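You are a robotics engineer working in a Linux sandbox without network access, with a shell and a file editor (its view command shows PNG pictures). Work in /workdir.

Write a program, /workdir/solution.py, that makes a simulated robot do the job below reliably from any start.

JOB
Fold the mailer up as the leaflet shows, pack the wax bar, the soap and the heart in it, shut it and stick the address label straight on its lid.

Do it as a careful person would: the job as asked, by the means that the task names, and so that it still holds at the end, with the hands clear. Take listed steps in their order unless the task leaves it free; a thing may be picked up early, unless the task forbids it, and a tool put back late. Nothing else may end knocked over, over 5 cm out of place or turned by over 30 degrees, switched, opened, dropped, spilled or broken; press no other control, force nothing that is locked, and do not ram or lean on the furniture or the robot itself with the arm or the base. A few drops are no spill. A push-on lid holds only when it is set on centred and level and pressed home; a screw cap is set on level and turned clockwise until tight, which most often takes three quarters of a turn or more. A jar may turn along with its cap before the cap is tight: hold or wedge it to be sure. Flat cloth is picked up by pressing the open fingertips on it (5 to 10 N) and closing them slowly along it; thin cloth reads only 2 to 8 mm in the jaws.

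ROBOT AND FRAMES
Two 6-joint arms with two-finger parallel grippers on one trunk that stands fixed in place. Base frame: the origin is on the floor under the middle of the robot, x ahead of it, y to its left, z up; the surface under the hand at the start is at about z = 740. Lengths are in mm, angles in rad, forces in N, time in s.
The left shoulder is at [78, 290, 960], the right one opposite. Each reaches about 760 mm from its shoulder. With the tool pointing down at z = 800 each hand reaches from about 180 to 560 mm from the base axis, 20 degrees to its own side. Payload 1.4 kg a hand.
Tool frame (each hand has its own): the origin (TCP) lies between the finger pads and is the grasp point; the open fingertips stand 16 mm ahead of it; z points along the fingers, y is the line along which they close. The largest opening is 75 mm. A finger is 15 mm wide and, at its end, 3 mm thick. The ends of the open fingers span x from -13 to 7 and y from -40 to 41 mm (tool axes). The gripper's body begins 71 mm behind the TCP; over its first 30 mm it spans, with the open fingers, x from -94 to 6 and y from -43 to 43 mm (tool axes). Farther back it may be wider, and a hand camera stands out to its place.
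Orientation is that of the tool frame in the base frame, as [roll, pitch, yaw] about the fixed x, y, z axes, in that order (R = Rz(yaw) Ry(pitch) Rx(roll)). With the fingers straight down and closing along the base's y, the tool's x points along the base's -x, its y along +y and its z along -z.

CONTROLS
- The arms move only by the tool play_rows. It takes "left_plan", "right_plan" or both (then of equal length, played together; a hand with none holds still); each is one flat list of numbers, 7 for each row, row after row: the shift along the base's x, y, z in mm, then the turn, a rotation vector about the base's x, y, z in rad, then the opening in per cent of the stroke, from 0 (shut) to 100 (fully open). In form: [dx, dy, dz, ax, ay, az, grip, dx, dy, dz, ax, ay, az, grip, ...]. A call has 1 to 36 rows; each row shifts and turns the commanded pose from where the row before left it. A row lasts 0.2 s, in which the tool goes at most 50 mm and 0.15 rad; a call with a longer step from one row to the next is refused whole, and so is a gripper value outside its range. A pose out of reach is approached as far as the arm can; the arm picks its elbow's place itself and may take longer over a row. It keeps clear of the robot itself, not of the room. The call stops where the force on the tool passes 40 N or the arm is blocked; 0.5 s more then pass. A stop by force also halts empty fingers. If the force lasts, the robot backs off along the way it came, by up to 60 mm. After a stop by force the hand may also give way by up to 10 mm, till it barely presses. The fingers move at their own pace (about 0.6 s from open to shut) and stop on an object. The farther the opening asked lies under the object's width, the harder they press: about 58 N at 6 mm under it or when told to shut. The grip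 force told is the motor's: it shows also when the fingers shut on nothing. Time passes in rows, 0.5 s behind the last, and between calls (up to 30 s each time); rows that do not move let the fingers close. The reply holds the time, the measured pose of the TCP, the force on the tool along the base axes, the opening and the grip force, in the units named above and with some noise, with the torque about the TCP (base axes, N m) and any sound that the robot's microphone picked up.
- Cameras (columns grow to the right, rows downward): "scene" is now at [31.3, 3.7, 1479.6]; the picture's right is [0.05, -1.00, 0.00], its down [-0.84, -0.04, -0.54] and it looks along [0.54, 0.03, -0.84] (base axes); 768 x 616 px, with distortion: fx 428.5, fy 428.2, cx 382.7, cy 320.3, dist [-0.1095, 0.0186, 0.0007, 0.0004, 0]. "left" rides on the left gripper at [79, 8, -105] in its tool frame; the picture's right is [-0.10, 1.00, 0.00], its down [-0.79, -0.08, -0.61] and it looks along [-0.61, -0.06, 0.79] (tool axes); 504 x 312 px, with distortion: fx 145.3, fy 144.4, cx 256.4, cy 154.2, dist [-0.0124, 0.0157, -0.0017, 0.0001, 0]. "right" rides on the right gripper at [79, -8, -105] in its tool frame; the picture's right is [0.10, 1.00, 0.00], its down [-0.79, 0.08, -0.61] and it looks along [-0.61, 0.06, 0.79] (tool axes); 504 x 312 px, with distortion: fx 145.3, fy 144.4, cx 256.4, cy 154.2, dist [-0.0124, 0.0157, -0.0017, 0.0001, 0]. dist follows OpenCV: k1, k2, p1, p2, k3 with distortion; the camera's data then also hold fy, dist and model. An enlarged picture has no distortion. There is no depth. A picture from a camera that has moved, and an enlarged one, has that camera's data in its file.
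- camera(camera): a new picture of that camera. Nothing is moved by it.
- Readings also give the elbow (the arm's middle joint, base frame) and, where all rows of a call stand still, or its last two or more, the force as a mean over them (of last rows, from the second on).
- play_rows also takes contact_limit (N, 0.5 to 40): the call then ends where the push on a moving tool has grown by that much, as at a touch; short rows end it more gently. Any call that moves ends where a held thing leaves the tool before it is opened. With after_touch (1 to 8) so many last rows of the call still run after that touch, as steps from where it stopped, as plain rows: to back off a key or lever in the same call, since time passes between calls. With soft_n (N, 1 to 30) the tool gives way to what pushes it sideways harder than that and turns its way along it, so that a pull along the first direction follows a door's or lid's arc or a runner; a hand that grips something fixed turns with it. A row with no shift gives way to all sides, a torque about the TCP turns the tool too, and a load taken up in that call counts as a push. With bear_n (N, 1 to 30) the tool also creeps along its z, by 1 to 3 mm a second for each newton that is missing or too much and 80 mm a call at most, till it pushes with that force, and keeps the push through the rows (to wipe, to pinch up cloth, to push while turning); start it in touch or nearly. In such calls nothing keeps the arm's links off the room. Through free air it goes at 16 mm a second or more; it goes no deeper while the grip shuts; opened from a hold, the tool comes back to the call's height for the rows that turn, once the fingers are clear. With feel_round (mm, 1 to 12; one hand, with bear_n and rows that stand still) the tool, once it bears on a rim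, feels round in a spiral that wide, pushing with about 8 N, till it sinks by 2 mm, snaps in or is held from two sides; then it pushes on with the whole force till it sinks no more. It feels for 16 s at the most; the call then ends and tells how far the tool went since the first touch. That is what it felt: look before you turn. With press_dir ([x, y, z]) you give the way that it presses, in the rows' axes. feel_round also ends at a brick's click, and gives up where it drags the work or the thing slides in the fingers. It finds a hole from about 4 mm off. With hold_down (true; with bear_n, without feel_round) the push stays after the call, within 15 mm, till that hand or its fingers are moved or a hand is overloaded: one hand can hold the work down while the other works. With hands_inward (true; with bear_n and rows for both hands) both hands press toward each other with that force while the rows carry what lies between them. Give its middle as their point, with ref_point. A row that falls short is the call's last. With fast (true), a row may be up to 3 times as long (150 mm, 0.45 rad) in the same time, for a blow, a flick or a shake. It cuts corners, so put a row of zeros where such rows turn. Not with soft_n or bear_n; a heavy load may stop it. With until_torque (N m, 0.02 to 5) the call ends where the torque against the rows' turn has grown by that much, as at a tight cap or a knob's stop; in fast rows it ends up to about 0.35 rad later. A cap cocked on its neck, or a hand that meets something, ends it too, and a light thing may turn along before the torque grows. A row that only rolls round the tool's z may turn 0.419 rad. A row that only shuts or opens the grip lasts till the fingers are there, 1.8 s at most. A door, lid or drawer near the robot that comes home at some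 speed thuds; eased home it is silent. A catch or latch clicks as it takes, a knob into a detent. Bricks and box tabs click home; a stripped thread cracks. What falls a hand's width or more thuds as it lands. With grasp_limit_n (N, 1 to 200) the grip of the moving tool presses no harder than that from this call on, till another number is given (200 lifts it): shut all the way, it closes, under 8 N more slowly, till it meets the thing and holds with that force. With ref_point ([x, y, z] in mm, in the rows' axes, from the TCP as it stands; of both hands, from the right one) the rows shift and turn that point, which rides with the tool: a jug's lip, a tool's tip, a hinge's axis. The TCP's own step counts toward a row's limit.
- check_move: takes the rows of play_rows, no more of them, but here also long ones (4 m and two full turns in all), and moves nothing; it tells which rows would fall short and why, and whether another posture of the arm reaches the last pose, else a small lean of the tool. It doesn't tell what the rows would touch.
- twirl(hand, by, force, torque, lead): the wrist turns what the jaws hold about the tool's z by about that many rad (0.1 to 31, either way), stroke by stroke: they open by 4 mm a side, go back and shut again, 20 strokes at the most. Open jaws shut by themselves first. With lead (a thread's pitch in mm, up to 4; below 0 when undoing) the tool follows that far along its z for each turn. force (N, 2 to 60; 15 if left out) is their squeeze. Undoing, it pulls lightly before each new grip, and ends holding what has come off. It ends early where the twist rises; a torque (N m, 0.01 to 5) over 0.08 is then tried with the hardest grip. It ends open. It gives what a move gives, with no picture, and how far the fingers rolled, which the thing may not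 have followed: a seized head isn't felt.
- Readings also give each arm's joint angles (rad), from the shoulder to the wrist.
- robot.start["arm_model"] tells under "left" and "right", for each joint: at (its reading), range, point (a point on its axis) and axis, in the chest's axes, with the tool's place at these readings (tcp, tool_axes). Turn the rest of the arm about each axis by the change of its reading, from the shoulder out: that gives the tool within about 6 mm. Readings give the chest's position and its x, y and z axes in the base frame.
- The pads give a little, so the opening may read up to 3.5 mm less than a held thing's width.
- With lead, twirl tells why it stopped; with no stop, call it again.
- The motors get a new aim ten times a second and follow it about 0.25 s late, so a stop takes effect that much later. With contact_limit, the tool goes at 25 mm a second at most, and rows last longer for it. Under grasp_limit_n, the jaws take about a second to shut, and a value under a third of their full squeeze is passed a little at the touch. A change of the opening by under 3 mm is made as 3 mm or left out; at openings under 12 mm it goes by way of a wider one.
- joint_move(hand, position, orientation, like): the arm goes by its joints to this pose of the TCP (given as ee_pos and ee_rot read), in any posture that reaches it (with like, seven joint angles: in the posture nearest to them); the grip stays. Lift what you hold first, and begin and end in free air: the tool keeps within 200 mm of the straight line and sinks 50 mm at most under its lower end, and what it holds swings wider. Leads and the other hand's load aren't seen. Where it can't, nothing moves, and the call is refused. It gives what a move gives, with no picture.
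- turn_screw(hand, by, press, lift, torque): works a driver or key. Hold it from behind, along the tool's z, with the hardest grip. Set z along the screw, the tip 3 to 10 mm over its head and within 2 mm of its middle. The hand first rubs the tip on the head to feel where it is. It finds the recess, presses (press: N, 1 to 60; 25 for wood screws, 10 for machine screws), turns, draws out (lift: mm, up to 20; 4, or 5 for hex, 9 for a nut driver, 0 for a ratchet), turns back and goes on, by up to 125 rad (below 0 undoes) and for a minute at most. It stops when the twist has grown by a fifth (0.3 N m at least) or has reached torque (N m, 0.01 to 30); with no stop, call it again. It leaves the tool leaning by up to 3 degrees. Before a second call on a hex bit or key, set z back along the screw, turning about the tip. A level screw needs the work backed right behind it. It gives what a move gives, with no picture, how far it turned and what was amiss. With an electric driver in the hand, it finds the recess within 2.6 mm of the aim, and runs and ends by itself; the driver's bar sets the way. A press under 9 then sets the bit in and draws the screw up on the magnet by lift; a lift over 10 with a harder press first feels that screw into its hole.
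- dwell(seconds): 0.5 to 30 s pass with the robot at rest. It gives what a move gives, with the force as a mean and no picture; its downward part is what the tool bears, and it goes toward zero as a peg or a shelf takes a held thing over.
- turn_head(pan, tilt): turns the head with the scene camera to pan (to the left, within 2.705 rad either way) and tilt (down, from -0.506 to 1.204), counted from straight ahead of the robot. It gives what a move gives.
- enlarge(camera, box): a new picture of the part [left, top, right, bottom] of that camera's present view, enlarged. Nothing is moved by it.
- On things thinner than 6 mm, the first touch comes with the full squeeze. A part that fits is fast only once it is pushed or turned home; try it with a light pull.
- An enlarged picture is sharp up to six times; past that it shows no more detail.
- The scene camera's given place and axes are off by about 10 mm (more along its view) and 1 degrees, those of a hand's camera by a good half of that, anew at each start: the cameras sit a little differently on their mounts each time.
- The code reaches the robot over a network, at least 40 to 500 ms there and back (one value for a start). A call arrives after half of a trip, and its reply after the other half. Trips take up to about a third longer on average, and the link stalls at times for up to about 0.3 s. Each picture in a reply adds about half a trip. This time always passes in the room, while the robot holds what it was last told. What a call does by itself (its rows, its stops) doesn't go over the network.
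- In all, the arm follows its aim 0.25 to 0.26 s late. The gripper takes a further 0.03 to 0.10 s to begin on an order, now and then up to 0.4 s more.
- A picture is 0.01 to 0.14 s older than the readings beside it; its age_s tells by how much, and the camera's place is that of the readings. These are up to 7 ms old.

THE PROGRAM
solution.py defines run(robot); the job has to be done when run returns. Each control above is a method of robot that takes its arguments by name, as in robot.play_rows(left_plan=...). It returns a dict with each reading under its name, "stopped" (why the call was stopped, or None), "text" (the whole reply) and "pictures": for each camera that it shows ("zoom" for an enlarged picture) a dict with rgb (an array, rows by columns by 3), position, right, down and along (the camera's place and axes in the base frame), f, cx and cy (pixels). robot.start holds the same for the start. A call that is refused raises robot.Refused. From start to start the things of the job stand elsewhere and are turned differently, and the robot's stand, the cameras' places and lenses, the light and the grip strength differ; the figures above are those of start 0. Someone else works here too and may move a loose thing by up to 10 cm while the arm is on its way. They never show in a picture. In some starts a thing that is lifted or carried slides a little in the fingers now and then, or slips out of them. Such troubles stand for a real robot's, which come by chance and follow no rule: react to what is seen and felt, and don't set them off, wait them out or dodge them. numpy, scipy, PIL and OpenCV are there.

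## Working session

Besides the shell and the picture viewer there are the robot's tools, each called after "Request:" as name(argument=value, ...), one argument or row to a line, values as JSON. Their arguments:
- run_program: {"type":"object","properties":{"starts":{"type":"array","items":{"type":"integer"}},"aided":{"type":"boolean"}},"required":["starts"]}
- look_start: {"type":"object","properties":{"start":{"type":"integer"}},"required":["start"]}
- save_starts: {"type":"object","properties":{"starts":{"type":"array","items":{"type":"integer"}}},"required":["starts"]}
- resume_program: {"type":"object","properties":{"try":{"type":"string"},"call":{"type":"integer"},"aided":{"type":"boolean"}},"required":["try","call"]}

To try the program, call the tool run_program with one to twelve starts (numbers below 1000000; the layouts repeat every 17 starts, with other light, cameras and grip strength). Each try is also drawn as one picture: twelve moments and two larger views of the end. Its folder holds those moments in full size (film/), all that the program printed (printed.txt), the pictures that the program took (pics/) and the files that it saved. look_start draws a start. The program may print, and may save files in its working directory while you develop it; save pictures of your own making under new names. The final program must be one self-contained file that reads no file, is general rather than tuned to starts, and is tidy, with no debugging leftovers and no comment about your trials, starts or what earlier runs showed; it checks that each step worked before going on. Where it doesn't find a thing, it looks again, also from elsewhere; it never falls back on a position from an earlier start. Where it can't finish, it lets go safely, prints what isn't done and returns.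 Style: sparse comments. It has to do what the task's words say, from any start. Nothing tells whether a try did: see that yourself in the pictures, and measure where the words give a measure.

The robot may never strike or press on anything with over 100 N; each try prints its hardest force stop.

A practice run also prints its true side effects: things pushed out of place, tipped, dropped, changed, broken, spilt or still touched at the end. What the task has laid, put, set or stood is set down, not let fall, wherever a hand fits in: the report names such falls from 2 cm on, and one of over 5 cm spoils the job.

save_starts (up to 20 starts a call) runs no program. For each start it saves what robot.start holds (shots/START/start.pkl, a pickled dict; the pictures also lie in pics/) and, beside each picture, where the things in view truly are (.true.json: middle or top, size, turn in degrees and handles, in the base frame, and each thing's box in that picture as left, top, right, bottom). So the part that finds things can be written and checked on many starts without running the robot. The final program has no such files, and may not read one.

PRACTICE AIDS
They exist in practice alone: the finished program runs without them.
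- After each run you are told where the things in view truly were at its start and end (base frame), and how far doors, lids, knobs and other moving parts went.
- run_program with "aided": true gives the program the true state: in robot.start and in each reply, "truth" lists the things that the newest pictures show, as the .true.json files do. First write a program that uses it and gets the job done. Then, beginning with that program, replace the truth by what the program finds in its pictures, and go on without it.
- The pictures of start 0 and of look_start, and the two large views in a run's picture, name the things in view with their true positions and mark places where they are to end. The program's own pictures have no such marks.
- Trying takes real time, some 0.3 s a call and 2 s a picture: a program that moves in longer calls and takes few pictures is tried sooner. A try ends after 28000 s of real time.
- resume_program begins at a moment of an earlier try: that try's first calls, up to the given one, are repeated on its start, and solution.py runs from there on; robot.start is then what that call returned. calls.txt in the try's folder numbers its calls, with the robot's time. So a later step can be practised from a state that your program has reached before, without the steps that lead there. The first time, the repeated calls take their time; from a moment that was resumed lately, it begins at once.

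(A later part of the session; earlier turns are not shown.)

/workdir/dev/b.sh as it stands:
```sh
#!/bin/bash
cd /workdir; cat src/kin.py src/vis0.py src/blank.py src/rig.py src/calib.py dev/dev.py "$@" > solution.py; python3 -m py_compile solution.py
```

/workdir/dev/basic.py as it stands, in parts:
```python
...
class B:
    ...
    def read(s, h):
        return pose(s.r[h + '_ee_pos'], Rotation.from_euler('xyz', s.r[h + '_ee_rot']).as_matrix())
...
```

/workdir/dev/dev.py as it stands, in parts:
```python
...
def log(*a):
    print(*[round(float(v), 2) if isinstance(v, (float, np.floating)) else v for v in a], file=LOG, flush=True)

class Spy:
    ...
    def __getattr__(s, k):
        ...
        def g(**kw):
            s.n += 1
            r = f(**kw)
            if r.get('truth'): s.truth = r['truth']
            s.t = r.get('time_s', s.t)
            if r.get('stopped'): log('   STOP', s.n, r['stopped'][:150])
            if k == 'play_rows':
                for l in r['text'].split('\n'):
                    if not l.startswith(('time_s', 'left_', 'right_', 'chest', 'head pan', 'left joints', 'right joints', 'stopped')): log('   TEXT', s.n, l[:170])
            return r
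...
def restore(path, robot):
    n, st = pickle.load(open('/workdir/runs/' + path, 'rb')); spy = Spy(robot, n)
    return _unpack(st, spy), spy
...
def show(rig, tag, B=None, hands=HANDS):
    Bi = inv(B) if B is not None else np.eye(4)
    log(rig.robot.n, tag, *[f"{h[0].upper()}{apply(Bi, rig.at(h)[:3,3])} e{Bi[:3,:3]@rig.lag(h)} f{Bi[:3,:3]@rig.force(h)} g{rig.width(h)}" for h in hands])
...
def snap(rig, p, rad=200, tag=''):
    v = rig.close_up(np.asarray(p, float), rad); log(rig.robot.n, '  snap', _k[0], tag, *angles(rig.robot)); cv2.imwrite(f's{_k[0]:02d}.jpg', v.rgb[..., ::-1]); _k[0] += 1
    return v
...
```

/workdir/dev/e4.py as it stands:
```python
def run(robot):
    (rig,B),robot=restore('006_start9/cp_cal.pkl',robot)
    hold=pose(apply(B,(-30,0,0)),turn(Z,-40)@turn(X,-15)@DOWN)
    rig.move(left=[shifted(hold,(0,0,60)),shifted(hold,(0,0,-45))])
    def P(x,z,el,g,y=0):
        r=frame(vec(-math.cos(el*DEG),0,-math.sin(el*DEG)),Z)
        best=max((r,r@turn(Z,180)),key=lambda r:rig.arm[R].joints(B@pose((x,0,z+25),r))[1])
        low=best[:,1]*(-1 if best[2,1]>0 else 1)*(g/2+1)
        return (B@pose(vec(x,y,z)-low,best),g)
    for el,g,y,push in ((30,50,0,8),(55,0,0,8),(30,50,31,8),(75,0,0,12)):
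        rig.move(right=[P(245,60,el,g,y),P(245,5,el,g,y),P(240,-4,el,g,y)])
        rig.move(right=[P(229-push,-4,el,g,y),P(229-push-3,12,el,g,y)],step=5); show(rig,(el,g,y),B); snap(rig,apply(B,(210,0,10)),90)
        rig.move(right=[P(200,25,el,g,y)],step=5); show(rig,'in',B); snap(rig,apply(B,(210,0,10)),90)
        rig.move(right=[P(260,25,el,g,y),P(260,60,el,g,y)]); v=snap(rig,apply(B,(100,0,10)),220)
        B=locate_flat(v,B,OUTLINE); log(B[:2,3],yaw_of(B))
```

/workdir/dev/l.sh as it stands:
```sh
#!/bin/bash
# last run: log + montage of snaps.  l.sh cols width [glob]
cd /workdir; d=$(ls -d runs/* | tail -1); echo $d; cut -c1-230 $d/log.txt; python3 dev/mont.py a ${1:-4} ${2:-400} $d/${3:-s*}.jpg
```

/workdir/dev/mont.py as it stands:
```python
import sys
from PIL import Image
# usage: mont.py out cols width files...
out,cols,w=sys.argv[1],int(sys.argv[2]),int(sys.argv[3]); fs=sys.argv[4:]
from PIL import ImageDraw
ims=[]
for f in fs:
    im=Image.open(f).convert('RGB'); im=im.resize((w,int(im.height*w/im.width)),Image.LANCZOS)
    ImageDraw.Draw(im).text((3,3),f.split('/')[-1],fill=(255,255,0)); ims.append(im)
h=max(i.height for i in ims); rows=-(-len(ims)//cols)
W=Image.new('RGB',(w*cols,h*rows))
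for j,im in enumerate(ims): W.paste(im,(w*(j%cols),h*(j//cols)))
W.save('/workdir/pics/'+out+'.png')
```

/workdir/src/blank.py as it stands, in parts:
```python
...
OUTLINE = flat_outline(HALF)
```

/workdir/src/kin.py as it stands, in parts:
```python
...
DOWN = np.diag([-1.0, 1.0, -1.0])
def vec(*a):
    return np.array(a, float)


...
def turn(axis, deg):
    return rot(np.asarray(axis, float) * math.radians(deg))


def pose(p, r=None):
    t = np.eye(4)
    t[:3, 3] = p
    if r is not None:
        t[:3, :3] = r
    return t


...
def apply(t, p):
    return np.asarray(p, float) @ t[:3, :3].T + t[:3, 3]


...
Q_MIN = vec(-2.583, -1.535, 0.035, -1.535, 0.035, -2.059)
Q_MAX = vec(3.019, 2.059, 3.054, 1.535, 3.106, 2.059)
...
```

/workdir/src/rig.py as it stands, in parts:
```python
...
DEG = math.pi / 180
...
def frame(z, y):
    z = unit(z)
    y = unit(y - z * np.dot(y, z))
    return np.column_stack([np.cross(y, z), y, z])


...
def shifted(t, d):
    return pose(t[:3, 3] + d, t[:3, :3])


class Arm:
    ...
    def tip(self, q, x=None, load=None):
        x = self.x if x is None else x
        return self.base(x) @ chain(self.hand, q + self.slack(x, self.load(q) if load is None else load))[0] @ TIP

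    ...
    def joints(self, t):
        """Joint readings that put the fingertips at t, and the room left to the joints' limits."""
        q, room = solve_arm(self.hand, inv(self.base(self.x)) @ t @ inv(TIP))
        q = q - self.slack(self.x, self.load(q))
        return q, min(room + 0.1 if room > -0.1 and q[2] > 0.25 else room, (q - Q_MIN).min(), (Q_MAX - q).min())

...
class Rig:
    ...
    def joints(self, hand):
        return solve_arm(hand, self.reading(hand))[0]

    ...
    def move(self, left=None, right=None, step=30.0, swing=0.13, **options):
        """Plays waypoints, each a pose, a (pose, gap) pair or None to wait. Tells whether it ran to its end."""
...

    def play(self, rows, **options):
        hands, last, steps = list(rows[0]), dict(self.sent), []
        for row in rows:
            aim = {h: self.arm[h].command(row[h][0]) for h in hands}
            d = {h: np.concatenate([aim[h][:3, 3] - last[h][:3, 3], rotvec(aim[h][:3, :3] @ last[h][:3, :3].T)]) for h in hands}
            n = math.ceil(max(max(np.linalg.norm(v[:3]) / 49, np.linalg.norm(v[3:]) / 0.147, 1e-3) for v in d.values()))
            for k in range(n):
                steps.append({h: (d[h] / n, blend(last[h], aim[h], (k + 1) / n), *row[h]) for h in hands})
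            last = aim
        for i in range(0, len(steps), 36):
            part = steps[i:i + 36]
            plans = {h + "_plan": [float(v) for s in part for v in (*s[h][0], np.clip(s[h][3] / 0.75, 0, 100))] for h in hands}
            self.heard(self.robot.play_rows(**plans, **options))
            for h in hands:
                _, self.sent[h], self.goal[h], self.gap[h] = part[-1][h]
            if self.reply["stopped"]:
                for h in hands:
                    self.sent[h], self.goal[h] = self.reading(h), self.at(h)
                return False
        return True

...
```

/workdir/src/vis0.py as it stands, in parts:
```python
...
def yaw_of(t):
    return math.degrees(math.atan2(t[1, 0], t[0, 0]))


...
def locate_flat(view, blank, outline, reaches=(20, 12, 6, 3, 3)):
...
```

```bash
cd /workdir; dev/l.sh 6 270
```

```text
runs/008_start9
   TEXT 44 right hand out of reach, approached as far as the arm can: row 10 (row 10: joint 4 at its end (1 is at the shoulder); short by 15.0 mm and 0.122 rad)
46 (30, 50, 0) L[-27.4   1.9   0.8] e[ 2.6  1.9 45.8] f[-5.8 -0.2 14.3] g0.0 R[ 269.6 -118.4  133.4] e[  64.6 -118.4   98.9] f[ 0.   0.1 -0.1] g49.6
47   snap 0  {} [([396.0, -48.0, 741.0], -78.0, 0)]
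48 in L[-27.4   1.9   0.8] e[ 2.6  1.9 45.8] f[-3.6 -1.1 14.2] g0.0 R[ 254.6 -116.9  147.6] e[  67.6 -116.9  100.1] f[ 4.   1.3 -0.2] g49.6
49   snap 1  {} [([396.0, -48.0, 741.0], -78.0, 0)]
   TEXT 50 right hand out of reach, approached as far as the arm can: row 9 (row 9: joint 4 at its end (1 is at the shoulder); short by 2.0 mm and 0.052 rad)
51   snap 2  {} [([396.0, -48.0, 741.0], -78.0, 0)]
[403.9 -48. ] -77.96
   TEXT 52 right hand out of reach, approached as far as the arm can: row 1 (row 1: joint 4 at its end (1 is at the shoulder); short by 1.0 mm and 0.105 rad)
   TEXT 53 right hand out of reach, approached as far as the arm can: row 8 (row 8: joint 4 at its end (1 is at the shoulder); short by 5.0 mm and 0.0 rad)
53 (55, 0, 0) L[-27.4   2.    0.8] e[ 2.6  1.9 45.8] f[-4.2 -0.2 15.4] g0.0 R[ 255.8 -127.2  157.5] e[  38.7 -127.2  144.9] f[-0.3  0.5 -0.4] g0.0
54   snap 3  {} [([396.0, -49.0, 741.0], -78.0, 0)]
   TEXT 55 right hand out of reach, approached as far as the arm can: row 4 (row 4: joint 4 at its end (1 is at the shoulder); short by 6.0 mm and 0.0 rad)
55 in L[-27.4   2.    0.8] e[ 2.6  1.8 45.8] f[-4.1 -0.9 15.2] g0.0 R[ 243.2 -128.   166.1] e[  44.  -128.   140.5] f[-0.5 -3.8 -0.1] g0.0
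56   snap 4  {} [([396.0, -49.0, 741.0], -78.0, 0)]
   TEXT 57 right hand out of reach, approached as far as the arm can: row 1 (row 1: joint 4 at its end (1 is at the shoulder); short by 22.0 mm and 0.0 rad)
58   snap 5  {} [([396.0, -49.0, 741.0], -78.0, 0)]
[403.9 -48.1] -77.96
   TEXT 59 right hand out of reach, approached as far as the arm can: row 1 (row 1: joint 4 at its end (1 is at the shoulder); short by 3.0 mm and 0.105 rad)
61 (30, 50, 31) L[-27.4   2.1   0.8] e[ 2.7  1.9 45.8] f[-4.1 -0.  14.8] g0.0 R[ 215.1 -113.8  136.7] e[  10.1 -144.8  102.1] f[ 1.1 -1.2 -1.2] g50.5
62   snap 6  {} [([396.0, -49.0, 741.0], -78.0, 0)]
63 in L[-27.4   2.1   0.8] e[ 2.7  1.9 45.8] f[-3.8 -0.4 15.1] g0.0 R[ 196.8 -113.7  151.8] e[   9.8 -144.7  104.3] f[1.4 0.  0.1] g50.5
64   snap 7  {} [([396.0, -49.0, 741.0], -78.0, 0)]
   TEXT 65 right hand out of reach, approached as far as the arm can: row 16 (row 16: joint 4 at its end (1 is at the shoulder); short by 3.0 mm and 0.105 rad)
66   snap 8  {} [([396.0, -49.0, 741.0], -78.0, 0)]
[403.9 -48.1] -77.96
68 (75, 0, 0) L[-27.4   2.1   0.8] e[ 2.7  1.9 45.8] f[-3.5 -0.3 15. ] g0.0 R[ 186.1 -148.3   84.6] e[ -27.  -148.3   72.3] f[-0.1  0.  -1.1] g0.0
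69   snap 9  {} [([396.0, -49.0, 741.0], -78.0, 0)]
70 in L[-27.4   2.1   0.8] e[ 2.7  1.9 45.8] f[-4.1  0.3 13.8] g0.0 R[ 174.2 -146.2   98.2] e[ -24.8 -146.2   73. ] f[-2.3 -1.  -0.6] g0.0
71   snap 10  {} [([396.0, -49.0, 741.0], -78.0, 0)]
73   snap 11  {} [([396.0, -49.0, 741.0], -78.0, 0)]
[403.9 -48.1] -77.96
```

View /workdir/pics/a.png

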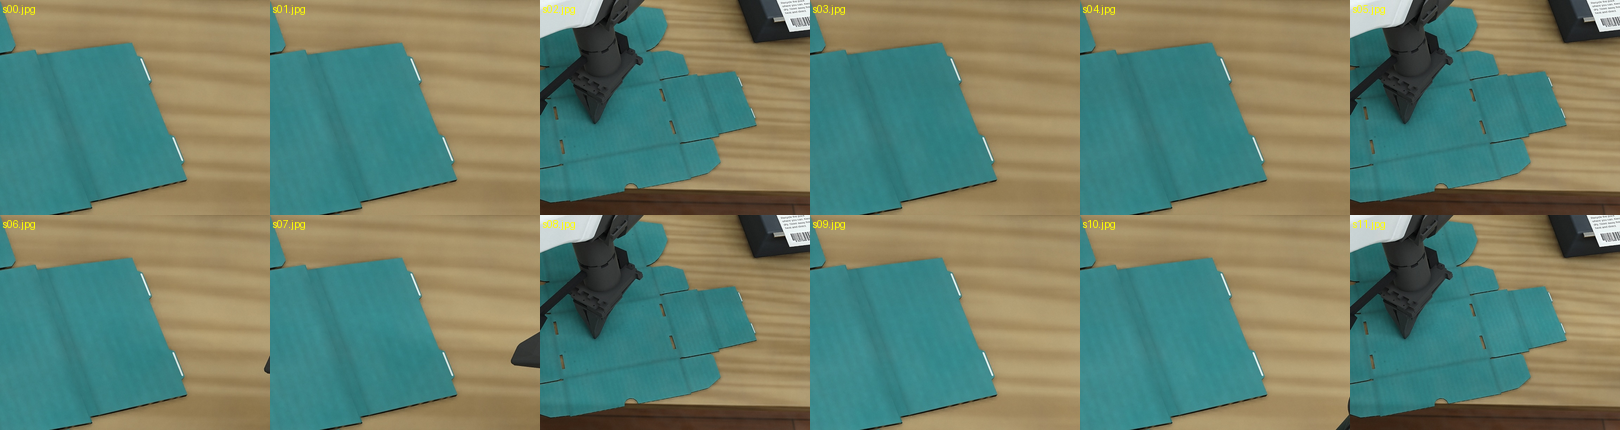

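```bash
cd /workdir; python3 - <<'E'
s=open('src/rig.py').read()
s=s.replace('''            if self.reply["stopped"]:
''','''            if self.reply["stopped"] or "out of reach" in self.reply["text"]:
''')
s=s.replace('''    def play(self, rows''','''    def travel(self, left=None, right=None):
        """Goes through free air to each waypoint by the joints, so that every pose on the way can be reached."""
        paths = {h: p if isinstance(p, list) else [p] for h, p in ((L, left), (R, right)) if p is not None}
        here, gap, rows = {h: self.arm[h].joints(self.goal[h])[0] for h in paths}, dict(self.gap), []
        for i in range(max(map(len, paths.values()))):
            there = {}
            for h, path in paths.items():
                w = path[min(i, len(path) - 1)]
                if isinstance(w, tuple):
                    w, gap[h] = w
                there[h] = here[h] if w is None else np.clip(self.arm[h].joints(w)[0], Q_MIN + 0.02, Q_MAX - 0.02)
            n = math.ceil(max(np.abs((there[h] - here[h]) / (0.09, 0.1, 0.1, 0.12, 0.12, 0.13)).max() for h in paths) + 1e-6)
            rows += [{h: (self.arm[h].tip(here[h] + (there[h] - here[h]) * (k + 1) / n), gap[h]) for h in paths} for k in range(n)]
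            here = there
        return self.play(rows)

    def play(self, rows''')
open('src/rig.py','w').write(s)
s=open('dev/e4.py').read()
s=s.replace("rig.move(right=[P(245,60,el,g,y),P(245,5","rig.travel(right=P(245,60,el,g,y)); rig.move(right=[P(245,5")
s=s.replace("key=lambda r:rig.arm[R].joints(B@pose((x,0,z+25),r))[1]","key=lambda r:-(B[:3,:3]@r)[0,0]")
s=s.replace("key=lambda r:-(B","key=lambda r:-(B")
open('dev/e4.py','w').write(s)
E
dev/b.sh dev/e4.py
```

```text
(no output)
```

Request:
resume_program(
  try="runs/006_start9",
  call=42,
  aided=true,
)

```text
start 9: the program ran to its end; ended at 111 s after 33 calls; force stops 1, the hardest at 42 N; side effects: order box is still touched; picture: runs/009_start9/film.png
truly, at the start (base frame, mm): mailer middle [396.0, -48.0, 741.0], turned -78.0 degrees; wax bar middle [411.0, 388.0, 748.0], turned -70.0 degrees; mailer inside top [400.0, -48.0, 743.0], turned -78.0 degrees; soap middle [561.0, 380.0, 748.0], turned -51.0 degrees; heart middle [442.0, 232.0, 748.0], turned -10.0 degrees; address label middle [577.0, -362.0, 815.0], turned -81.0 degrees; mailer left inner wall middle [354.0, 146.0, 741.0], turned to 0.0 degrees (shut 90.0, open 0.0); mailer left wall top middle [361.0, 113.0, 741.0], turned to 0.0 degrees (shut 90.0, open 0.0); mailer left outer wall middle [368.0, 79.0, 741.0], turned to -0.0 degrees (shut 90.0, open 0.0); mailer left front ear middle [283.0, 51.0, 741.0], turned to -0.0 degrees (shut 90.0, open 0.0); mailer left back ear middle [457.0, 89.0, 741.0], turned to 0.0 degrees (shut 90.0, open 0.0); mailer right inner wall middle [438.0, -243.0, 741.0], turned to 0.0 degrees (shut 90.0, open 0.0); mailer right front ear middle [334.0, -186.0, 741.0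], turned to -0.0 degrees (shut 90.0, open 0.0); mailer left lid wing middle [549.0, 97.0, 741.0], turned to 0.0 degrees (shut 90.0, open 0.0); mailer right wall top middle [430.0, -210.0, 741.0], turned to 0.0 degrees (shut 90.0, open 0.0); mailer right outer wall middle [423.0, -176.0, 741.0], turned to -0.0 degrees (shut 90.0, open 0.0)
truly, at the end (base frame, mm): mailer middle [393.0, -31.0, 742.0], turned -81.0 degrees; wax bar middle [411.0, 388.0, 748.0], turned -70.0 degrees; mailer inside top [397.0, -31.0, 743.0], turned -81.0 degrees; soap middle [561.0, 380.0, 748.0], turned -51.0 degrees; heart middle [442.0, 232.0, 748.0], turned -10.0 degrees; address label middle [531.0, -335.0, 740.0], turned -83.0 degrees; mailer back wall middle [482.0, -17.0, 742.0], turned to -0.0 degrees (shut 90.0, open 0.0); mailer front wall middle [304.0, -46.0, 742.0], turned to 0.0 degrees (shut 90.0, open 0.0); mailer right inner wall middle [425.0, -228.0, 742.0], turned to -0.0 degrees (shut 90.0, open 0.0); mailer left outer wall middle [372.0, 97.0, 742.0], turned to 0.0 degrees (shut 90.0, open 0.0); mailer right wall top middle [419.0, -194.0, 742.0], turned to 0.0 degrees (shut 90.0, open 0.0); mailer left back ear middle [461.0, 103.0, 742.0], turned to 0.0 degrees (shut 90.0, open 0.0); mailer left front ear middle [285.0, 74.0, 742.0], turned to 0.0 degrees (shut 90.0, open 0.0); mailer right outer wall middle [414.0, -160.0, 742.0], turned to 0.0 degrees (shut 90.0, open 0.0); mailer left wall top middle [366.0, 131.0, 742.0], turned to 0.0 degrees (shut 90.0, open 0.0); mailer right back ear middle [500.0, -137.0, 742.0], turned to 0.0 degrees (shut 90.0, open 0.0)
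truly, parts that move: mailer left inner wall turns from 90 (shut) to 0 (open) degrees: 0 at the start, 0 to 0 on the way, -0 at the end; mailer left wall top turns from 90 (shut) to 0 (open) degrees: 0 at the start, 0 to 0 on the way, 0 at the end; mailer left outer wall turns from 90 (shut) to 0 (open) degrees: -0 at the start, -0 to -0 on the way, 0 at the end; mailer left front ear turns from 90 (shut) to 0 (open) degrees: -0 at the start, -0 to -0 on the way, 0 at the end; mailer left back ear turns from 90 (shut) to 0 (open) degrees: 0 at the start, 0 to 0 on the way, 0 at the end; mailer right inner wall turns from 90 (shut) to 0 (open) degrees: 0 at the start, 0 to 0 on the way, -0 at the end; mailer right front ear turns from 90 (shut) to 0 (open) degrees: -0 at the start, -0 to -0 on the way, 0 at the end; mailer left lid wing turns from 90 (shut) to 0 (open) degrees: 0 at the start, 0 to 0 on the way, 0 at the end
```

```bash
cd /workdir; dev/l.sh 6 270 | sed 's/L\[.*g0.0 R/R/'
```

```text
runs/009_start9
   STOP 45 stopped in row 3 (right hand): the force on the tool passed its limit at 42 N (the readings are from after the stop); the commanded pose is now the me
   TEXT 45 stops so far: 1, the hardest at 42 N
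   TEXT 46 stops so far: 1, the hardest at 42 N
46 (30, 50, 0) R[229.   25.8  68.7] e[24.  25.8 34.2] f[ 9.5  1.  14.3] g49.4
47   snap 0  {} [([396.0, -48.0, 741.0], -78.0, 0)]
   TEXT 48 stops so far: 1, the hardest at 42 N
48 in R[204.8  18.7  72. ] e[17.8 18.7 24.5] f[ 6.7 -0.1 12.7] g49.4
49   snap 1  {} [([396.0, -48.0, 741.0], -78.0, 0)]
   TEXT 50 right hand out of reach, approached as far as the arm can: row 2 (row 2: joint 4 at its end (1 is at the shoulder); short by 17.0 mm and 0.0 rad)
   TEXT 50 stops so far: 1, the hardest at 42 N
51   snap 2  {} [([396.0, -48.0, 741.0], -78.0, 0)]
[404.1 -48.1] -77.98
   TEXT 52 stops so far: 1, the hardest at 42 N
   TEXT 53 stops so far: 1, the hardest at 42 N
   TEXT 54 stops so far: 1, the hardest at 42 N
54 (55, 0, 0) R[236.  -34.6   1.8] e[ 18.8 -34.6 -10.8] f[5.8 2.1 7. ] g0.0
55   snap 3  {} [([396.0, -48.0, 741.0], -78.0, 0)]
   TEXT 56 stops so far: 1, the hardest at 42 N
56 in R[212.4 -34.2   2.8] e[ 13.3 -34.2 -22.8] f[2.9 1.3 1. ] g0.0
57   snap 4  {} [([393.0, -31.0, 742.0], -81.0, 0)]
   TEXT 58 stops so far: 1, the hardest at 42 N
59   snap 5  {} [([393.0, -31.0, 741.0], -81.0, 0)]
[400.7 -30.8] -80.82
   TEXT 60 right hand out of reach, approached as far as the arm can: row 4 (row 4: joint 4 at its end (1 is at the shoulder); short by 5.0 mm and 0.052 rad)
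   TEXT 60 the right forearm leant on something, up to 10 N
   TEXT 60 stops so far: 1, the hardest at 42 N
   STOP 61 stopped in row 3 (right hand): the arm was blocked (hand on something outside); the commanded pose is now the measured one
   TEXT 61 the right forearm leant on something, up to 24 N
   TEXT 61 stops so far: 2, the hardest at 42 N
   TEXT 62 the right forearm leant on something, up to 15 N
   TEXT 62 stops so far: 2, the hardest at 42 N
62 (30, 50, 31) R[235.6  25.   47.4] e[30.6 -6.  12.9] f[ 4.8 -4.1  1.9] g49.6
63   snap 6  {} [([393.0, -31.0, 741.0], -81.0, 0)]
   STOP 64 stopped in row 4 (right hand): the arm was blocked (hand on something outside); the commanded pose is now the measured one
   TEXT 64 the right forearm leant on something, up to 12 N
   TEXT 64 stops so far: 3, the hardest at 42 N
64 in R[217.8  22.5  55. ] e[0. 0. 0.] f[-0.4  0.3  0. ] g49.6
65   snap 7  {} [([393.0, -31.0, 741.0], -81.0, 0)]
   TEXT 66 right hand out of reach, approached as far as the arm can: row 4 (row 4: joint 4 at its end (1 is at the shoulder); short by 9.0 mm and 0.017 rad)
   TEXT 66 the right forearm leant on something, up to 12 N
   TEXT 66 stops so far: 3, the hardest at 42 N
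67   snap 8  {} [([393.0, -31.0, 742.0], -81.0, 0)]
[400.8 -30.8] -80.83
   TEXT 68 stops so far: 3, the hardest at 42 N
   TEXT 69 stops so far: 3, the hardest at 42 N
   TEXT 70 stops so far: 3, the hardest at 42 N
70 (75, 0, 0) R[208.9  -7.   30. ] e[-4.2 -7.  17.7] f[ 0.7  3.6 -2.3] g0.0
71   snap 9  {} [([393.0, -31.0, 742.0], -81.0, 0)]
   TEXT 72 stops so far: 3, the hardest at 42 N
72 in R[195.3  -7.2  42.8] e[-3.7 -7.2 17.6] f[-0.6 -0.7 -1.3] g0.0
73   snap 10  {} [([393.0, -31.0, 742.0], -81.0, 0)]
   TEXT 74 stops so far: 3, the hardest at 42 N
75   snap 11  {} [([393.0, -31.0, 742.0], -81.0, 0)]
[400.8 -30.8] -80.83
```

View /workdir/pics/a.png

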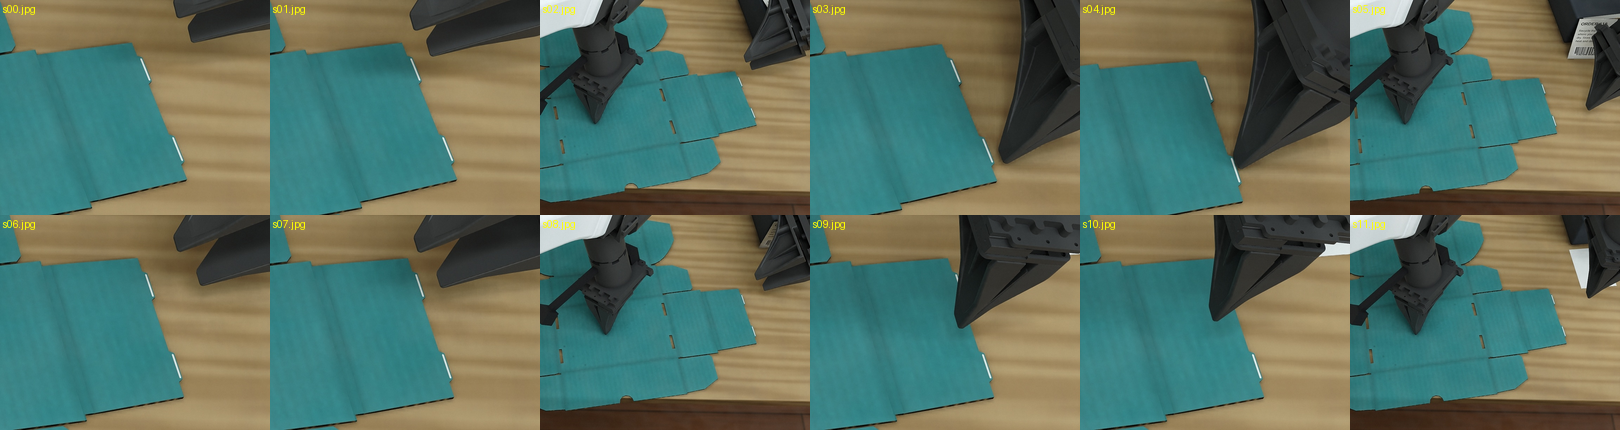

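```bash
cd /workdir; sed -i "s/'right joints', 'stopped'/'right joints', 'stopped', 'stops so far'/" dev/dev.py; cat > dev/e4.py <<'E'
def run(robot):
    (rig,B),robot=restore('006_start9/cp_cal.pkl',robot)
    hold=pose(apply(B,(30,0,0)),turn(Z,40)@turn(X,15)@DOWN)
    rig.travel(right=shifted(hold,(0,0,60))); rig.move(right=shifted(hold,(0,0,-45)))
    def P(x,z,el,g,y=0):
        r=frame(vec(math.cos(el*DEG),0,-math.sin(el*DEG)),X)
        best=max((r,r@turn(Z,180)),key=lambda r:-(B[:3,:3]@r)[0,0])
        low=best[:,1]*(-1 if best[2,1]>0 else 1)*(g/2+1)
        return (B@pose(vec(-x,y,z)-low,best),g)
    for el,g,y,push in ((55,0,0,8),(75,0,0,12),(45,30,-31,8),(45,30,0,14)):
        rig.travel(left=P(245,60,el,g,y)); rig.move(left=[P(245,5,el,g,y),P(240,-4,el,g,y)])
        rig.move(left=[P(229-push,-4,el,g,y),P(229-push-3,14,el,g,y)],step=5); show(rig,(el,g,y),B,[L]); snap(rig,apply(B,(-210,0,10)),90)
        rig.move(left=[P(200,28,el,g,y)],step=5); show(rig,'in',B,[L]); snap(rig,apply(B,(-210,0,10)),90)
        rig.move(left=[P(260,28,el,g,y),P(260,60,el,g,y)]); v=snap(rig,apply(B,(-100,0,10)),220)
        B=locate_flat(v,B,OUTLINE); log(B[:2,3],yaw_of(B))
E
dev/b.sh dev/e4.py
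```

```text
(no output)
```

Request:
resume_program(
  try="runs/006_start9",
  call=42,
  aided=true,
)

```text
start 9: the program ran to its end; ended at 105 s after 34 calls; force stops 1, the hardest at 40 N; side effects: order box is still touched; picture: runs/010_start9/film.png
truly, at the start (base frame, mm): mailer middle [396.0, -48.0, 741.0], turned -78.0 degrees; wax bar middle [411.0, 388.0, 748.0], turned -70.0 degrees; mailer inside top [400.0, -48.0, 743.0], turned -78.0 degrees; soap middle [561.0, 380.0, 748.0], turned -51.0 degrees; heart middle [442.0, 232.0, 748.0], turned -10.0 degrees; address label middle [577.0, -362.0, 815.0], turned -81.0 degrees; mailer left inner wall middle [354.0, 146.0, 741.0], turned to 0.0 degrees (shut 90.0, open 0.0); mailer left wall top middle [361.0, 113.0, 741.0], turned to 0.0 degrees (shut 90.0, open 0.0); mailer left outer wall middle [368.0, 79.0, 741.0], turned to -0.0 degrees (shut 90.0, open 0.0); mailer left front ear middle [283.0, 51.0, 741.0], turned to -0.0 degrees (shut 90.0, open 0.0); mailer left back ear middle [457.0, 89.0, 741.0], turned to 0.0 degrees (shut 90.0, open 0.0); mailer right inner wall middle [438.0, -243.0, 741.0], turned to 0.0 degrees (shut 90.0, open 0.0); mailer right front ear middle [334.0, -186.0, 741.0], turned to -0.0 degrees (shut 90.0, open 0.0); mailer left lid wing middle [549.0, 97.0, 741.0], turned to 0.0 degrees (shut 90.0, open 0.0); mailer right wall top middle [430.0, -210.0, 741.0], turned to 0.0 degrees (shut 90.0, open 0.0); mailer right outer wall middle [423.0, -176.0, 741.0], turned to -0.0 degrees (shut 90.0, open 0.0)
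truly, at the end (base frame, mm): mailer middle [400.0, -65.0, 742.0], turned -76.0 degrees; wax bar middle [411.0, 388.0, 748.0], turned -70.0 degrees; mailer inside top [404.0, -64.0, 743.0], turned -76.0 degrees; soap middle [561.0, 380.0, 748.0], turned -51.0 degrees; heart middle [442.0, 232.0, 748.0], turned -10.0 degrees; address label middle [577.0, -362.0, 815.0], turned -81.0 degrees; mailer back wall middle [488.0, -43.0, 742.0], turned to -0.0 degrees (shut 90.0, open 0.0); mailer front wall middle [312.0, -87.0, 742.0], turned to -0.0 degrees (shut 90.0, open 0.0); mailer left inner wall middle [352.0, 128.0, 742.0], turned to 0.6 degrees (shut 90.0, open 0.0); mailer right outer wall middle [432.0, -191.0, 742.0], turned to 0.0 degrees (shut 90.0, open 0.0); mailer left wall top middle [360.0, 95.0, 742.0], turned to 0.4 degrees (shut 90.0, open 0.0); mailer right back ear middle [516.0, -161.0, 742.0], turned to 0.0 degrees (shut 90.0, open 0.0); mailer right front ear middle [343.0, -204.0, 742.0], turned to 0.0 degrees (shut 90.0, open 0.0); mailer left outer wall middle [368.0, 61.0, 742.0], turned to -0.0 degrees (shut 90.0, open 0.0); mailer right wall top middle [440.0, -225.0, 742.0], turned to 0.0 degrees (shut 90.0, open 0.0); mailer left back ear middle [457.0, 74.0, 742.0], turned to 0.0 degrees (shut 90.0, open 0.0)
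truly, parts that move: mailer left inner wall turns from 90 (shut) to 0 (open) degrees: 0 at the start, 0 to 4.9 on the way, 0.6 at the end; mailer left wall top turns from 90 (shut) to 0 (open) degrees: 0 at the start, 0 to 5.1 on the way, 0.4 at the end; mailer left outer wall turns from 90 (shut) to 0 (open) degrees: -0 at the start, -0 to 2.6 on the way, -0 at the end; mailer left front ear turns from 90 (shut) to 0 (open) degrees: -0 at the start, -0 to -0 on the way, 0 at the end; mailer left back ear turns from 90 (shut) to 0 (open) degrees: 0 at the start, 0 to 0 on the way, 0 at the end; mailer right inner wall turns from 90 (shut) to 0 (open) degrees: 0 at the start, 0 to 0 on the way, -0 at the end; mailer right front ear turns from 90 (shut) to 0 (open) degrees: -0 at the start, -0 to -0 on the way, 0 at the end; mailer left lid wing turns from 90 (shut) to 0 (open) degrees: 0 at the start, 0 to 0 on the way, 0 at the end
```

```bash
cd /workdir; dev/l.sh 6 270
```

```text
runs/010_start9
47 (55, 0, 0) L[-221.3    0.7   10.1] e[-4.1  0.7 -4.4] f[ 0.6  0.6 -1.4] g0.0
48   snap 0  {} [([396.0, -48.0, 741.0], -78.0, 0)]
49 in L[-200.3   -0.6   25.1] e[-1.2 -0.6 -3.4] f[-0.6  3.2 -2.1] g0.0
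50   snap 1  {} [([396.0, -48.0, 741.0], -78.0, 0)]
52   snap 2  {} [([396.0, -48.0, 741.0], -78.0, 0)]
[404.  -48.2] -78.03
55 (75, 0, 0) L[-229.4   -0.7    7. ] e[-16.3  -0.7  -7.3] f[-2.6  1.4 -1.4] g0.0
56   snap 3  {'L top': 1, 'L outer': 2} [([396.0, -48.0, 741.0], -78.0, 0)]
57 in L[-226.9   -0.9   17.6] e[-27.9  -0.9 -10.7] f[-6.7  0.8  0.4] g0.0
58   snap 4  {'L inner': 5, 'L top': 5, 'L outer': 3} [([396.0, -48.0, 741.0], -78.0, 0)]
60   snap 5  {} [([396.0, -48.0, 741.0], -78.0, 0)]
[404.  -48.1] -78.05
   STOP 63 stopped in row 3 (left hand): the force on the tool passed its limit at 40 N (the readings are from after the stop); the commanded pose is now the mea
63 (45, 30, -31) L[-230.   -29.8   12.6] e[0. 0. 0.] f[-0.9  0.9 -1.7] g30.0
64   snap 6  {} [([396.0, -48.0, 741.0], -78.0, 0)]
65 in L[-188.3  -33.1   36.6] e[ 0.4 -2.1 -2.7] f[-1.1 -0.8 -0.4] g30.0
66   snap 7  {} [([396.0, -48.0, 741.0], -78.0, 0)]
68   snap 8  {} [([396.0, -48.0, 741.0], -78.0, 0)]
[403.8 -48.1] -78.06
71 (45, 30, 0) L[-200.7   -1.1   23. ] e[ 0.  -1.1 -2.4] f[ 0.   1.  -1.1] g30.0
72   snap 9  {} [([400.0, -65.0, 742.0], -76.0, 0)]
73 in L[-189.    -0.8   37.1] e[-0.3 -0.8 -2.2] f[-0.7  0.4  0.2] g30.0
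74   snap 10  {} [([400.0, -65.0, 742.0], -76.0, 0)]
76   snap 11  {} [([400.0, -65.0, 742.0], -76.0, 0)]
[408.1 -64.5] -76.11
```

View /workdir/pics/a.png

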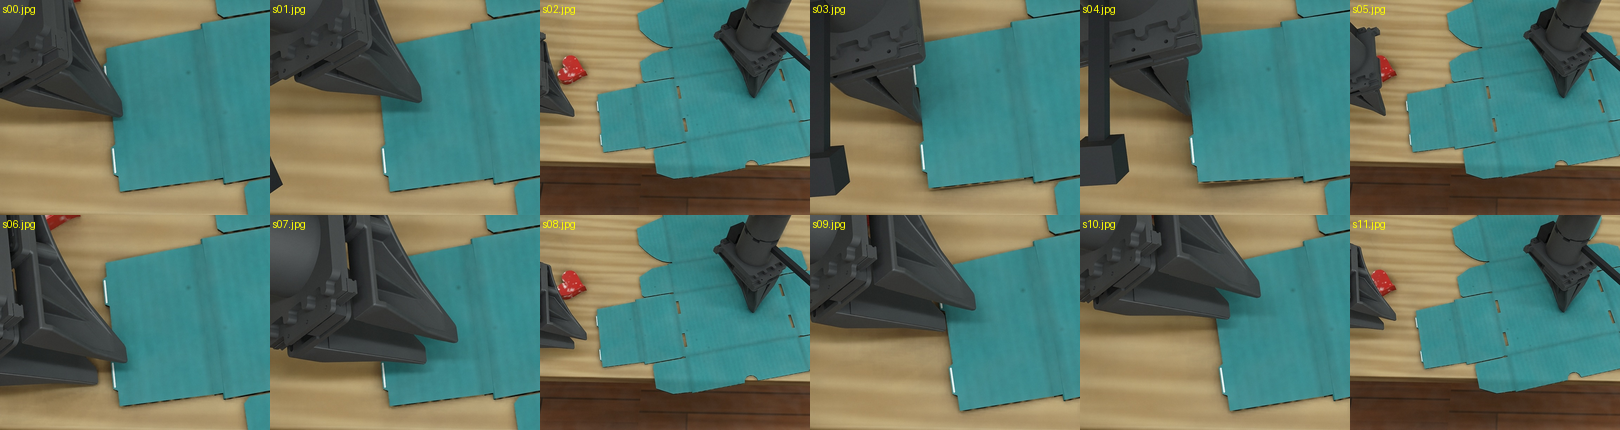

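```bash
cd /workdir; cat > dev/e4.py <<'E'
def run(robot):
    (rig,B),robot=restore('006_start9/cp_cal.pkl',robot)
    hold=pose(apply(B,(60,0,0)),turn(Z,40)@turn(X,25)@DOWN)
    rig.travel(right=shifted(hold,(0,0,60))); rig.move(right=shifted(hold,(0,0,-45)))
    def P(x,z,el=75,g=0,y=0):
        r=frame(vec(math.cos(el*DEG),0,-math.sin(el*DEG)),X)
        best=max((r,r@turn(Z,180)),key=lambda r:-(B[:3,:3]@r)[0,0])
        return (B@pose(vec(-x,y,z),best),g)
    rig.travel(left=P(245,60)); rig.move(left=[P(245,5),P(240,-4)])
    rig.move(left=[P(215,-4),P(208,20),P(198,35)],step=5); show(rig,'a',B,[L]); snap(rig,apply(B,(-170,0,30)),120)
    for x,z in ((185,48),(165,58),(145,60),(125,60),(105,60),(85,60),(60,55),(40,45)):
        rig.move(left=[P(x,z)],step=5); show(rig,(x,z),B,[L]); snap(rig,apply(B,(-130,0,40)),140)
    rig.move(left=[P(60,150)]); snap(rig,apply(B,(-130,0,40)),140)
    robot.dwell(seconds=10); snap(rig,apply(B,(-130,0,40)),140)
    robot.dwell(seconds=30); snap(rig,apply(B,(-130,0,40)),140)
E
dev/b.sh dev/e4.py
```

```text
(no output)
```

Request:
resume_program(
  try="runs/006_start9",
  call=42,
  aided=true,
)

```text
start 9: the program ran to its end; ended at 135 s after 28 calls; force stops 0; side effects: order box is still touched; picture: runs/011_start9/film.png
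truly, at the start (base frame, mm): mailer middle [396.0, -48.0, 741.0], turned -78.0 degrees; wax bar middle [411.0, 388.0, 748.0], turned -70.0 degrees; mailer inside top [400.0, -48.0, 743.0], turned -78.0 degrees; soap middle [561.0, 380.0, 748.0], turned -51.0 degrees; heart middle [442.0, 232.0, 748.0], turned -10.0 degrees; address label middle [577.0, -362.0, 815.0], turned -81.0 degrees; mailer left inner wall middle [354.0, 146.0, 741.0], turned to 0.0 degrees (shut 90.0, open 0.0); mailer left wall top middle [361.0, 113.0, 741.0], turned to 0.0 degrees (shut 90.0, open 0.0); mailer left outer wall middle [368.0, 79.0, 741.0], turned to -0.0 degrees (shut 90.0, open 0.0); mailer left front ear middle [283.0, 51.0, 741.0], turned to -0.0 degrees (shut 90.0, open 0.0); mailer left back ear middle [457.0, 89.0, 741.0], turned to 0.0 degrees (shut 90.0, open 0.0); mailer right inner wall middle [438.0, -243.0, 741.0], turned to 0.0 degrees (shut 90.0, open 0.0); mailer right front ear middle [334.0, -186.0, 741.0], turned to -0.0 degrees (shut 90.0, open 0.0); mailer left lid wing middle [549.0, 97.0, 741.0], turned to 0.0 degrees (shut 90.0, open 0.0); mailer right wall top middle [430.0, -210.0, 741.0], turned to 0.0 degrees (shut 90.0, open 0.0); mailer right outer wall middle [423.0, -176.0, 741.0], turned to -0.0 degrees (shut 90.0, open 0.0)
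truly, at the end (base frame, mm): mailer middle [396.0, -48.0, 741.0], turned -78.0 degrees; wax bar middle [411.0, 388.0, 748.0], turned -70.0 degrees; mailer inside top [400.0, -47.0, 743.0], turned -78.0 degrees; soap middle [561.0, 380.0, 748.0], turned -51.0 degrees; heart middle [442.0, 232.0, 748.0], turned -10.0 degrees; address label middle [577.0, -362.0, 815.0], turned -81.0 degrees; mailer right outer wall middle [423.0, -175.0, 741.0], turned to 0.0 degrees (shut 90.0, open 0.0); mailer right wall top middle [430.0, -209.0, 741.0], turned to -0.0 degrees (shut 90.0, open 0.0); mailer right back ear middle [508.0, -148.0, 741.0], turned to 0.0 degrees (shut 90.0, open 0.0); mailer right front ear middle [334.0, -185.0, 741.0], turned to 0.0 degrees (shut 90.0, open 0.0); mailer back wall middle [484.0, -29.0, 741.0], turned to 0.0 degrees (shut 90.0, open 0.0); mailer front wall middle [307.0, -67.0, 741.0], turned to 0.0 degrees (shut 90.0, open 0.0); mailer right inner wall middle [437.0, -243.0, 741.0], turned to -0.0 degrees (shut 90.0, open 0.0); mailer left outer wall middle [368.0, 79.0, 742.0], turned to 0.8 degrees (shut 90.0, open 0.0); mailer right lid wing middle [595.0, -118.0, 741.0], turned to 0.0 degrees (shut 90.0, open 0.0); mailer left wall top middle [361.0, 113.0, 742.0], turned to 0.0 degrees (shut 90.0, open 0.0)
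truly, parts that move: mailer left inner wall turns from 90 (shut) to 0 (open) degrees: 0 at the start, 0 to 0 on the way, -0 at the end; mailer left wall top turns from 90 (shut) to 0 (open) degrees: 0 at the start, 0 to 0 on the way, 0 at the end; mailer left outer wall turns from 90 (shut) to 0 (open) degrees: -0 at the start, -0 to 0.8 on the way, 0.8 at the end; mailer left front ear turns from 90 (shut) to 0 (open) degrees: -0 at the start, -0 to -0 on the way, -0 at the end; mailer left back ear turns from 90 (shut) to 0 (open) degrees: 0 at the start, 0 to 0 on the way, -0 at the end; mailer right inner wall turns from 90 (shut) to 0 (open) degrees: 0 at the start, 0 to 0 on the way, -0 at the end; mailer right front ear turns from 90 (shut) to 0 (open) degrees: -0 at the start, -0 to -0 on the way, 0 at the end; mailer left lid wing turns from 90 (shut) to 0 (open) degrees: 0 at the start, 0 to 0 on the way, 0 at the end
```

```bash
cd /workdir; dev/l.sh 6 270
```

```text
runs/011_start9
47 a L[-203.1   -0.5   30.9] e[-5.1 -0.5 -4.1] f[-0.3 -1.1 -0.9] g0.0
48   snap 0  {'L outer': 1} [([396.0, -48.0, 741.0], -78.0, 0)]
49 (185, 48) L[-186.5   -0.9   44.9] e[-1.5 -0.9 -3.1] f[ 1.6  1.6 -1.8] g0.0
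50   snap 1  {'L outer': 1} [([396.0, -48.0, 741.0], -78.0, 0)]
51 (165, 58) L[-166.3   -1.5   56.9] e[-1.3 -1.5 -1.1] f[-1.7 -2.1 -0.2] g0.0
52   snap 2  {'L outer': 1} [([396.0, -48.0, 741.0], -78.0, 0)]
53 (145, 60) L[-144.9   -0.2   60.2] e[ 0.1 -0.2  0.2] f[-1.3 -2.9  0.5] g0.0
54   snap 3  {'L outer': 1} [([396.0, -48.0, 741.0], -78.0, 0)]
55 (125, 60) L[-124.8   -1.    61. ] e[ 0.2 -1.   1. ] f[-0.7 -0.7  1.4] g0.0
56   snap 4  {'L outer': 1} [([396.0, -48.0, 741.0], -78.0, 0)]
57 (105, 60) L[-104.1   -1.4   61.2] e[ 0.9 -1.4  1.2] f[-1.  -1.   0.6] g0.0
58   snap 5  {'L outer': 1} [([396.0, -48.0, 741.0], -78.0, 0)]
59 (85, 60) L[-83.9  -1.7  60.4] e[ 1.1 -1.7  0.4] f[-2.  -1.6  0.8] g0.0
60   snap 6  {'L outer': 1} [([396.0, -48.0, 741.0], -78.0, 0)]
61 (60, 55) L[-59.7  -1.3  55.9] e[ 0.3 -1.3  0.9] f[-0.1  0.7  0.9] g0.0
62   snap 7  {'L outer': 1} [([396.0, -48.0, 741.0], -78.0, 0)]
63 (40, 45) L[-40.2  -2.3  45.1] e[-0.2 -2.3  0.1] f[-3.6 -2.9 -0.3] g0.0
64   snap 8  {'L outer': 1} [([396.0, -48.0, 741.0], -78.0, 0)]
66   snap 9  {'L outer': 1} [([396.0, -48.0, 741.0], -78.0, 0)]
68   snap 10  {'L outer': 1} [([396.0, -48.0, 741.0], -78.0, 0)]
70   snap 11  {'L outer': 1} [([396.0, -48.0, 741.0], -78.0, 0)]
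```

View /workdir/pics/a.png

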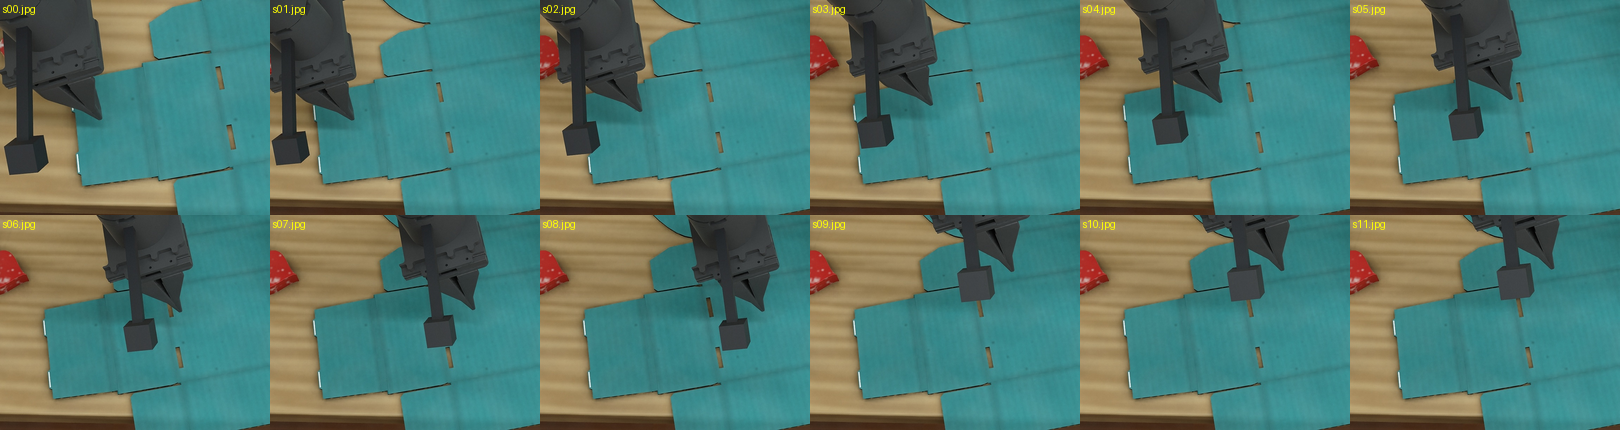

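```bash
cd /workdir; cat > dev/e4.py <<'E'
def run(robot):
    (rig,B),robot=restore('006_start9/cp_cal.pkl',robot)
    hold=pose(apply(B,(70,60,0)),turn(Z,40)@turn(X,30)@DOWN)
    rig.travel(right=shifted(hold,(0,0,60))); rig.move(right=shifted(hold,(0,0,-45)))
    def P(y,z,el=55,g=0,x=-70):
        r=frame(vec(0,math.cos(el*DEG),-math.sin(el*DEG)),Y)
        best=max((r,r@turn(Z,180)),key=lambda r:rig.arm[L].joints(B@pose((x,-100,20),r))[1])
        return (B@pose(vec(x,y,z),best),g)
    log(rig.arm[L].joints(P(-135,-15)[0]))
    def A(a,r=45,off=4): return P(-59-r*math.cos(a*DEG)-off*math.sin(a*DEG),r*math.sin(a*DEG)-off*math.cos(a*DEG))
    def S(t): show(rig,t,B,[L]); snap(rig,apply(B,(0,-70,30)),150)
    rig.travel(left=P(-140,60)); rig.move(left=[P(-140,-18),P(-112,-15),A(0,50),A(15)],step=8); S(15)
    prev=15
    for a in (45,90,120,150):
        rig.move(left=[A(b) for b in range(prev,a+1,15)],step=8); S(a)
        rig.move(left=[A(b) for b in range(a,14,-15)],step=8); S('back')
    rig.move(left=[P(-140,20),P(-140,100)]); S('free')
    robot.dwell(seconds=10); snap(rig,apply(B,(0,-70,30)),150)
    robot.dwell(seconds=30); snap(rig,apply(B,(0,-70,30)),150)
E
dev/b.sh dev/e4.py
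```

```text
(no output)
```

Request:
resume_program(
  try="runs/006_start9",
  call=42,
  aided=true,
)

```text
start 9: the program ran to its end; ended at 148 s after 27 calls; force stops 0; side effects: order box is still touched; picture: runs/012_start9/film.png
truly, at the start (base frame, mm): mailer middle [396.0, -48.0, 741.0], turned -78.0 degrees; wax bar middle [411.0, 388.0, 748.0], turned -70.0 degrees; mailer inside top [400.0, -48.0, 743.0], turned -78.0 degrees; soap middle [561.0, 380.0, 748.0], turned -51.0 degrees; heart middle [442.0, 232.0, 748.0], turned -10.0 degrees; address label middle [577.0, -362.0, 815.0], turned -81.0 degrees; mailer left inner wall middle [354.0, 146.0, 741.0], turned to 0.0 degrees (shut 90.0, open 0.0); mailer left wall top middle [361.0, 113.0, 741.0], turned to 0.0 degrees (shut 90.0, open 0.0); mailer left outer wall middle [368.0, 79.0, 741.0], turned to -0.0 degrees (shut 90.0, open 0.0); mailer left front ear middle [283.0, 51.0, 741.0], turned to -0.0 degrees (shut 90.0, open 0.0); mailer left back ear middle [457.0, 89.0, 741.0], turned to 0.0 degrees (shut 90.0, open 0.0); mailer right inner wall middle [438.0, -243.0, 741.0], turned to 0.0 degrees (shut 90.0, open 0.0); mailer right front ear middle [334.0, -186.0, 741.0], turned to -0.0 degrees (shut 90.0, open 0.0); mailer left lid wing middle [549.0, 97.0, 741.0], turned to 0.0 degrees (shut 90.0, open 0.0); mailer right wall top middle [430.0, -210.0, 741.0], turned to 0.0 degrees (shut 90.0, open 0.0); mailer right outer wall middle [423.0, -176.0, 741.0], turned to -0.0 degrees (shut 90.0, open 0.0)
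truly, at the end (base frame, mm): mailer middle [396.0, -48.0, 742.0], turned -78.0 degrees; wax bar middle [411.0, 388.0, 748.0], turned -70.0 degrees; mailer inside top [400.0, -47.0, 743.0], turned -78.0 degrees; soap middle [561.0, 380.0, 748.0], turned -51.0 degrees; heart middle [442.0, 232.0, 748.0], turned -10.0 degrees; address label middle [577.0, -362.0, 815.0], turned -81.0 degrees; mailer right back ear middle [508.0, -148.0, 742.0], turned to 0.0 degrees (shut 90.0, open 0.0); mailer left front ear middle [283.0, 52.0, 742.0], turned to -0.0 degrees (shut 90.0, open 0.0); mailer right outer wall middle [423.0, -175.0, 742.0], turned to 0.0 degrees (shut 90.0, open 0.0); mailer front wall middle [307.0, -67.0, 742.0], turned to -0.0 degrees (shut 90.0, open 0.0); mailer back wall middle [484.0, -29.0, 741.0], turned to 0.0 degrees (shut 90.0, open 0.0); mailer right wall top middle [430.0, -209.0, 742.0], turned to -0.0 degrees (shut 90.0, open 0.0); mailer right lid wing middle [595.0, -118.0, 741.0], turned to 0.0 degrees (shut 90.0, open 0.0); mailer right inner wall middle [437.0, -243.0, 742.0], turned to -0.0 degrees (shut 90.0, open 0.0); mailer left outer wall middle [368.0, 79.0, 742.0], turned to -0.0 degrees (shut 90.0, open 0.0); mailer lid middle [571.0, -10.0, 741.0], turned to -0.0 degrees (shut 90.0, open 0.0)
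truly, parts that move: mailer left inner wall turns from 90 (shut) to 0 (open) degrees: 0 at the start, 0 to 0 on the way, 0 at the end; mailer left wall top turns from 90 (shut) to 0 (open) degrees: 0 at the start, 0 to 0 on the way, -0 at the end; mailer left outer wall turns from 90 (shut) to 0 (open) degrees: -0 at the start, -0 to -0 on the way, -0 at the end; mailer left front ear turns from 90 (shut) to 0 (open) degrees: -0 at the start, -0 to -0 on the way, -0 at the end; mailer left back ear turns from 90 (shut) to 0 (open) degrees: 0 at the start, 0 to 0 on the way, 0 at the end; mailer right inner wall turns from 90 (shut) to 0 (open) degrees: 0 at the start, 0 to 0 on the way, -0 at the end; mailer right front ear turns from 90 (shut) to 0 (open) degrees: -0 at the start, -0 to -0 on the way, 0 at the end; mailer left lid wing turns from 90 (shut) to 0 (open) degrees: 0 at the start, 0 to 0 on the way, 0 at the end
```

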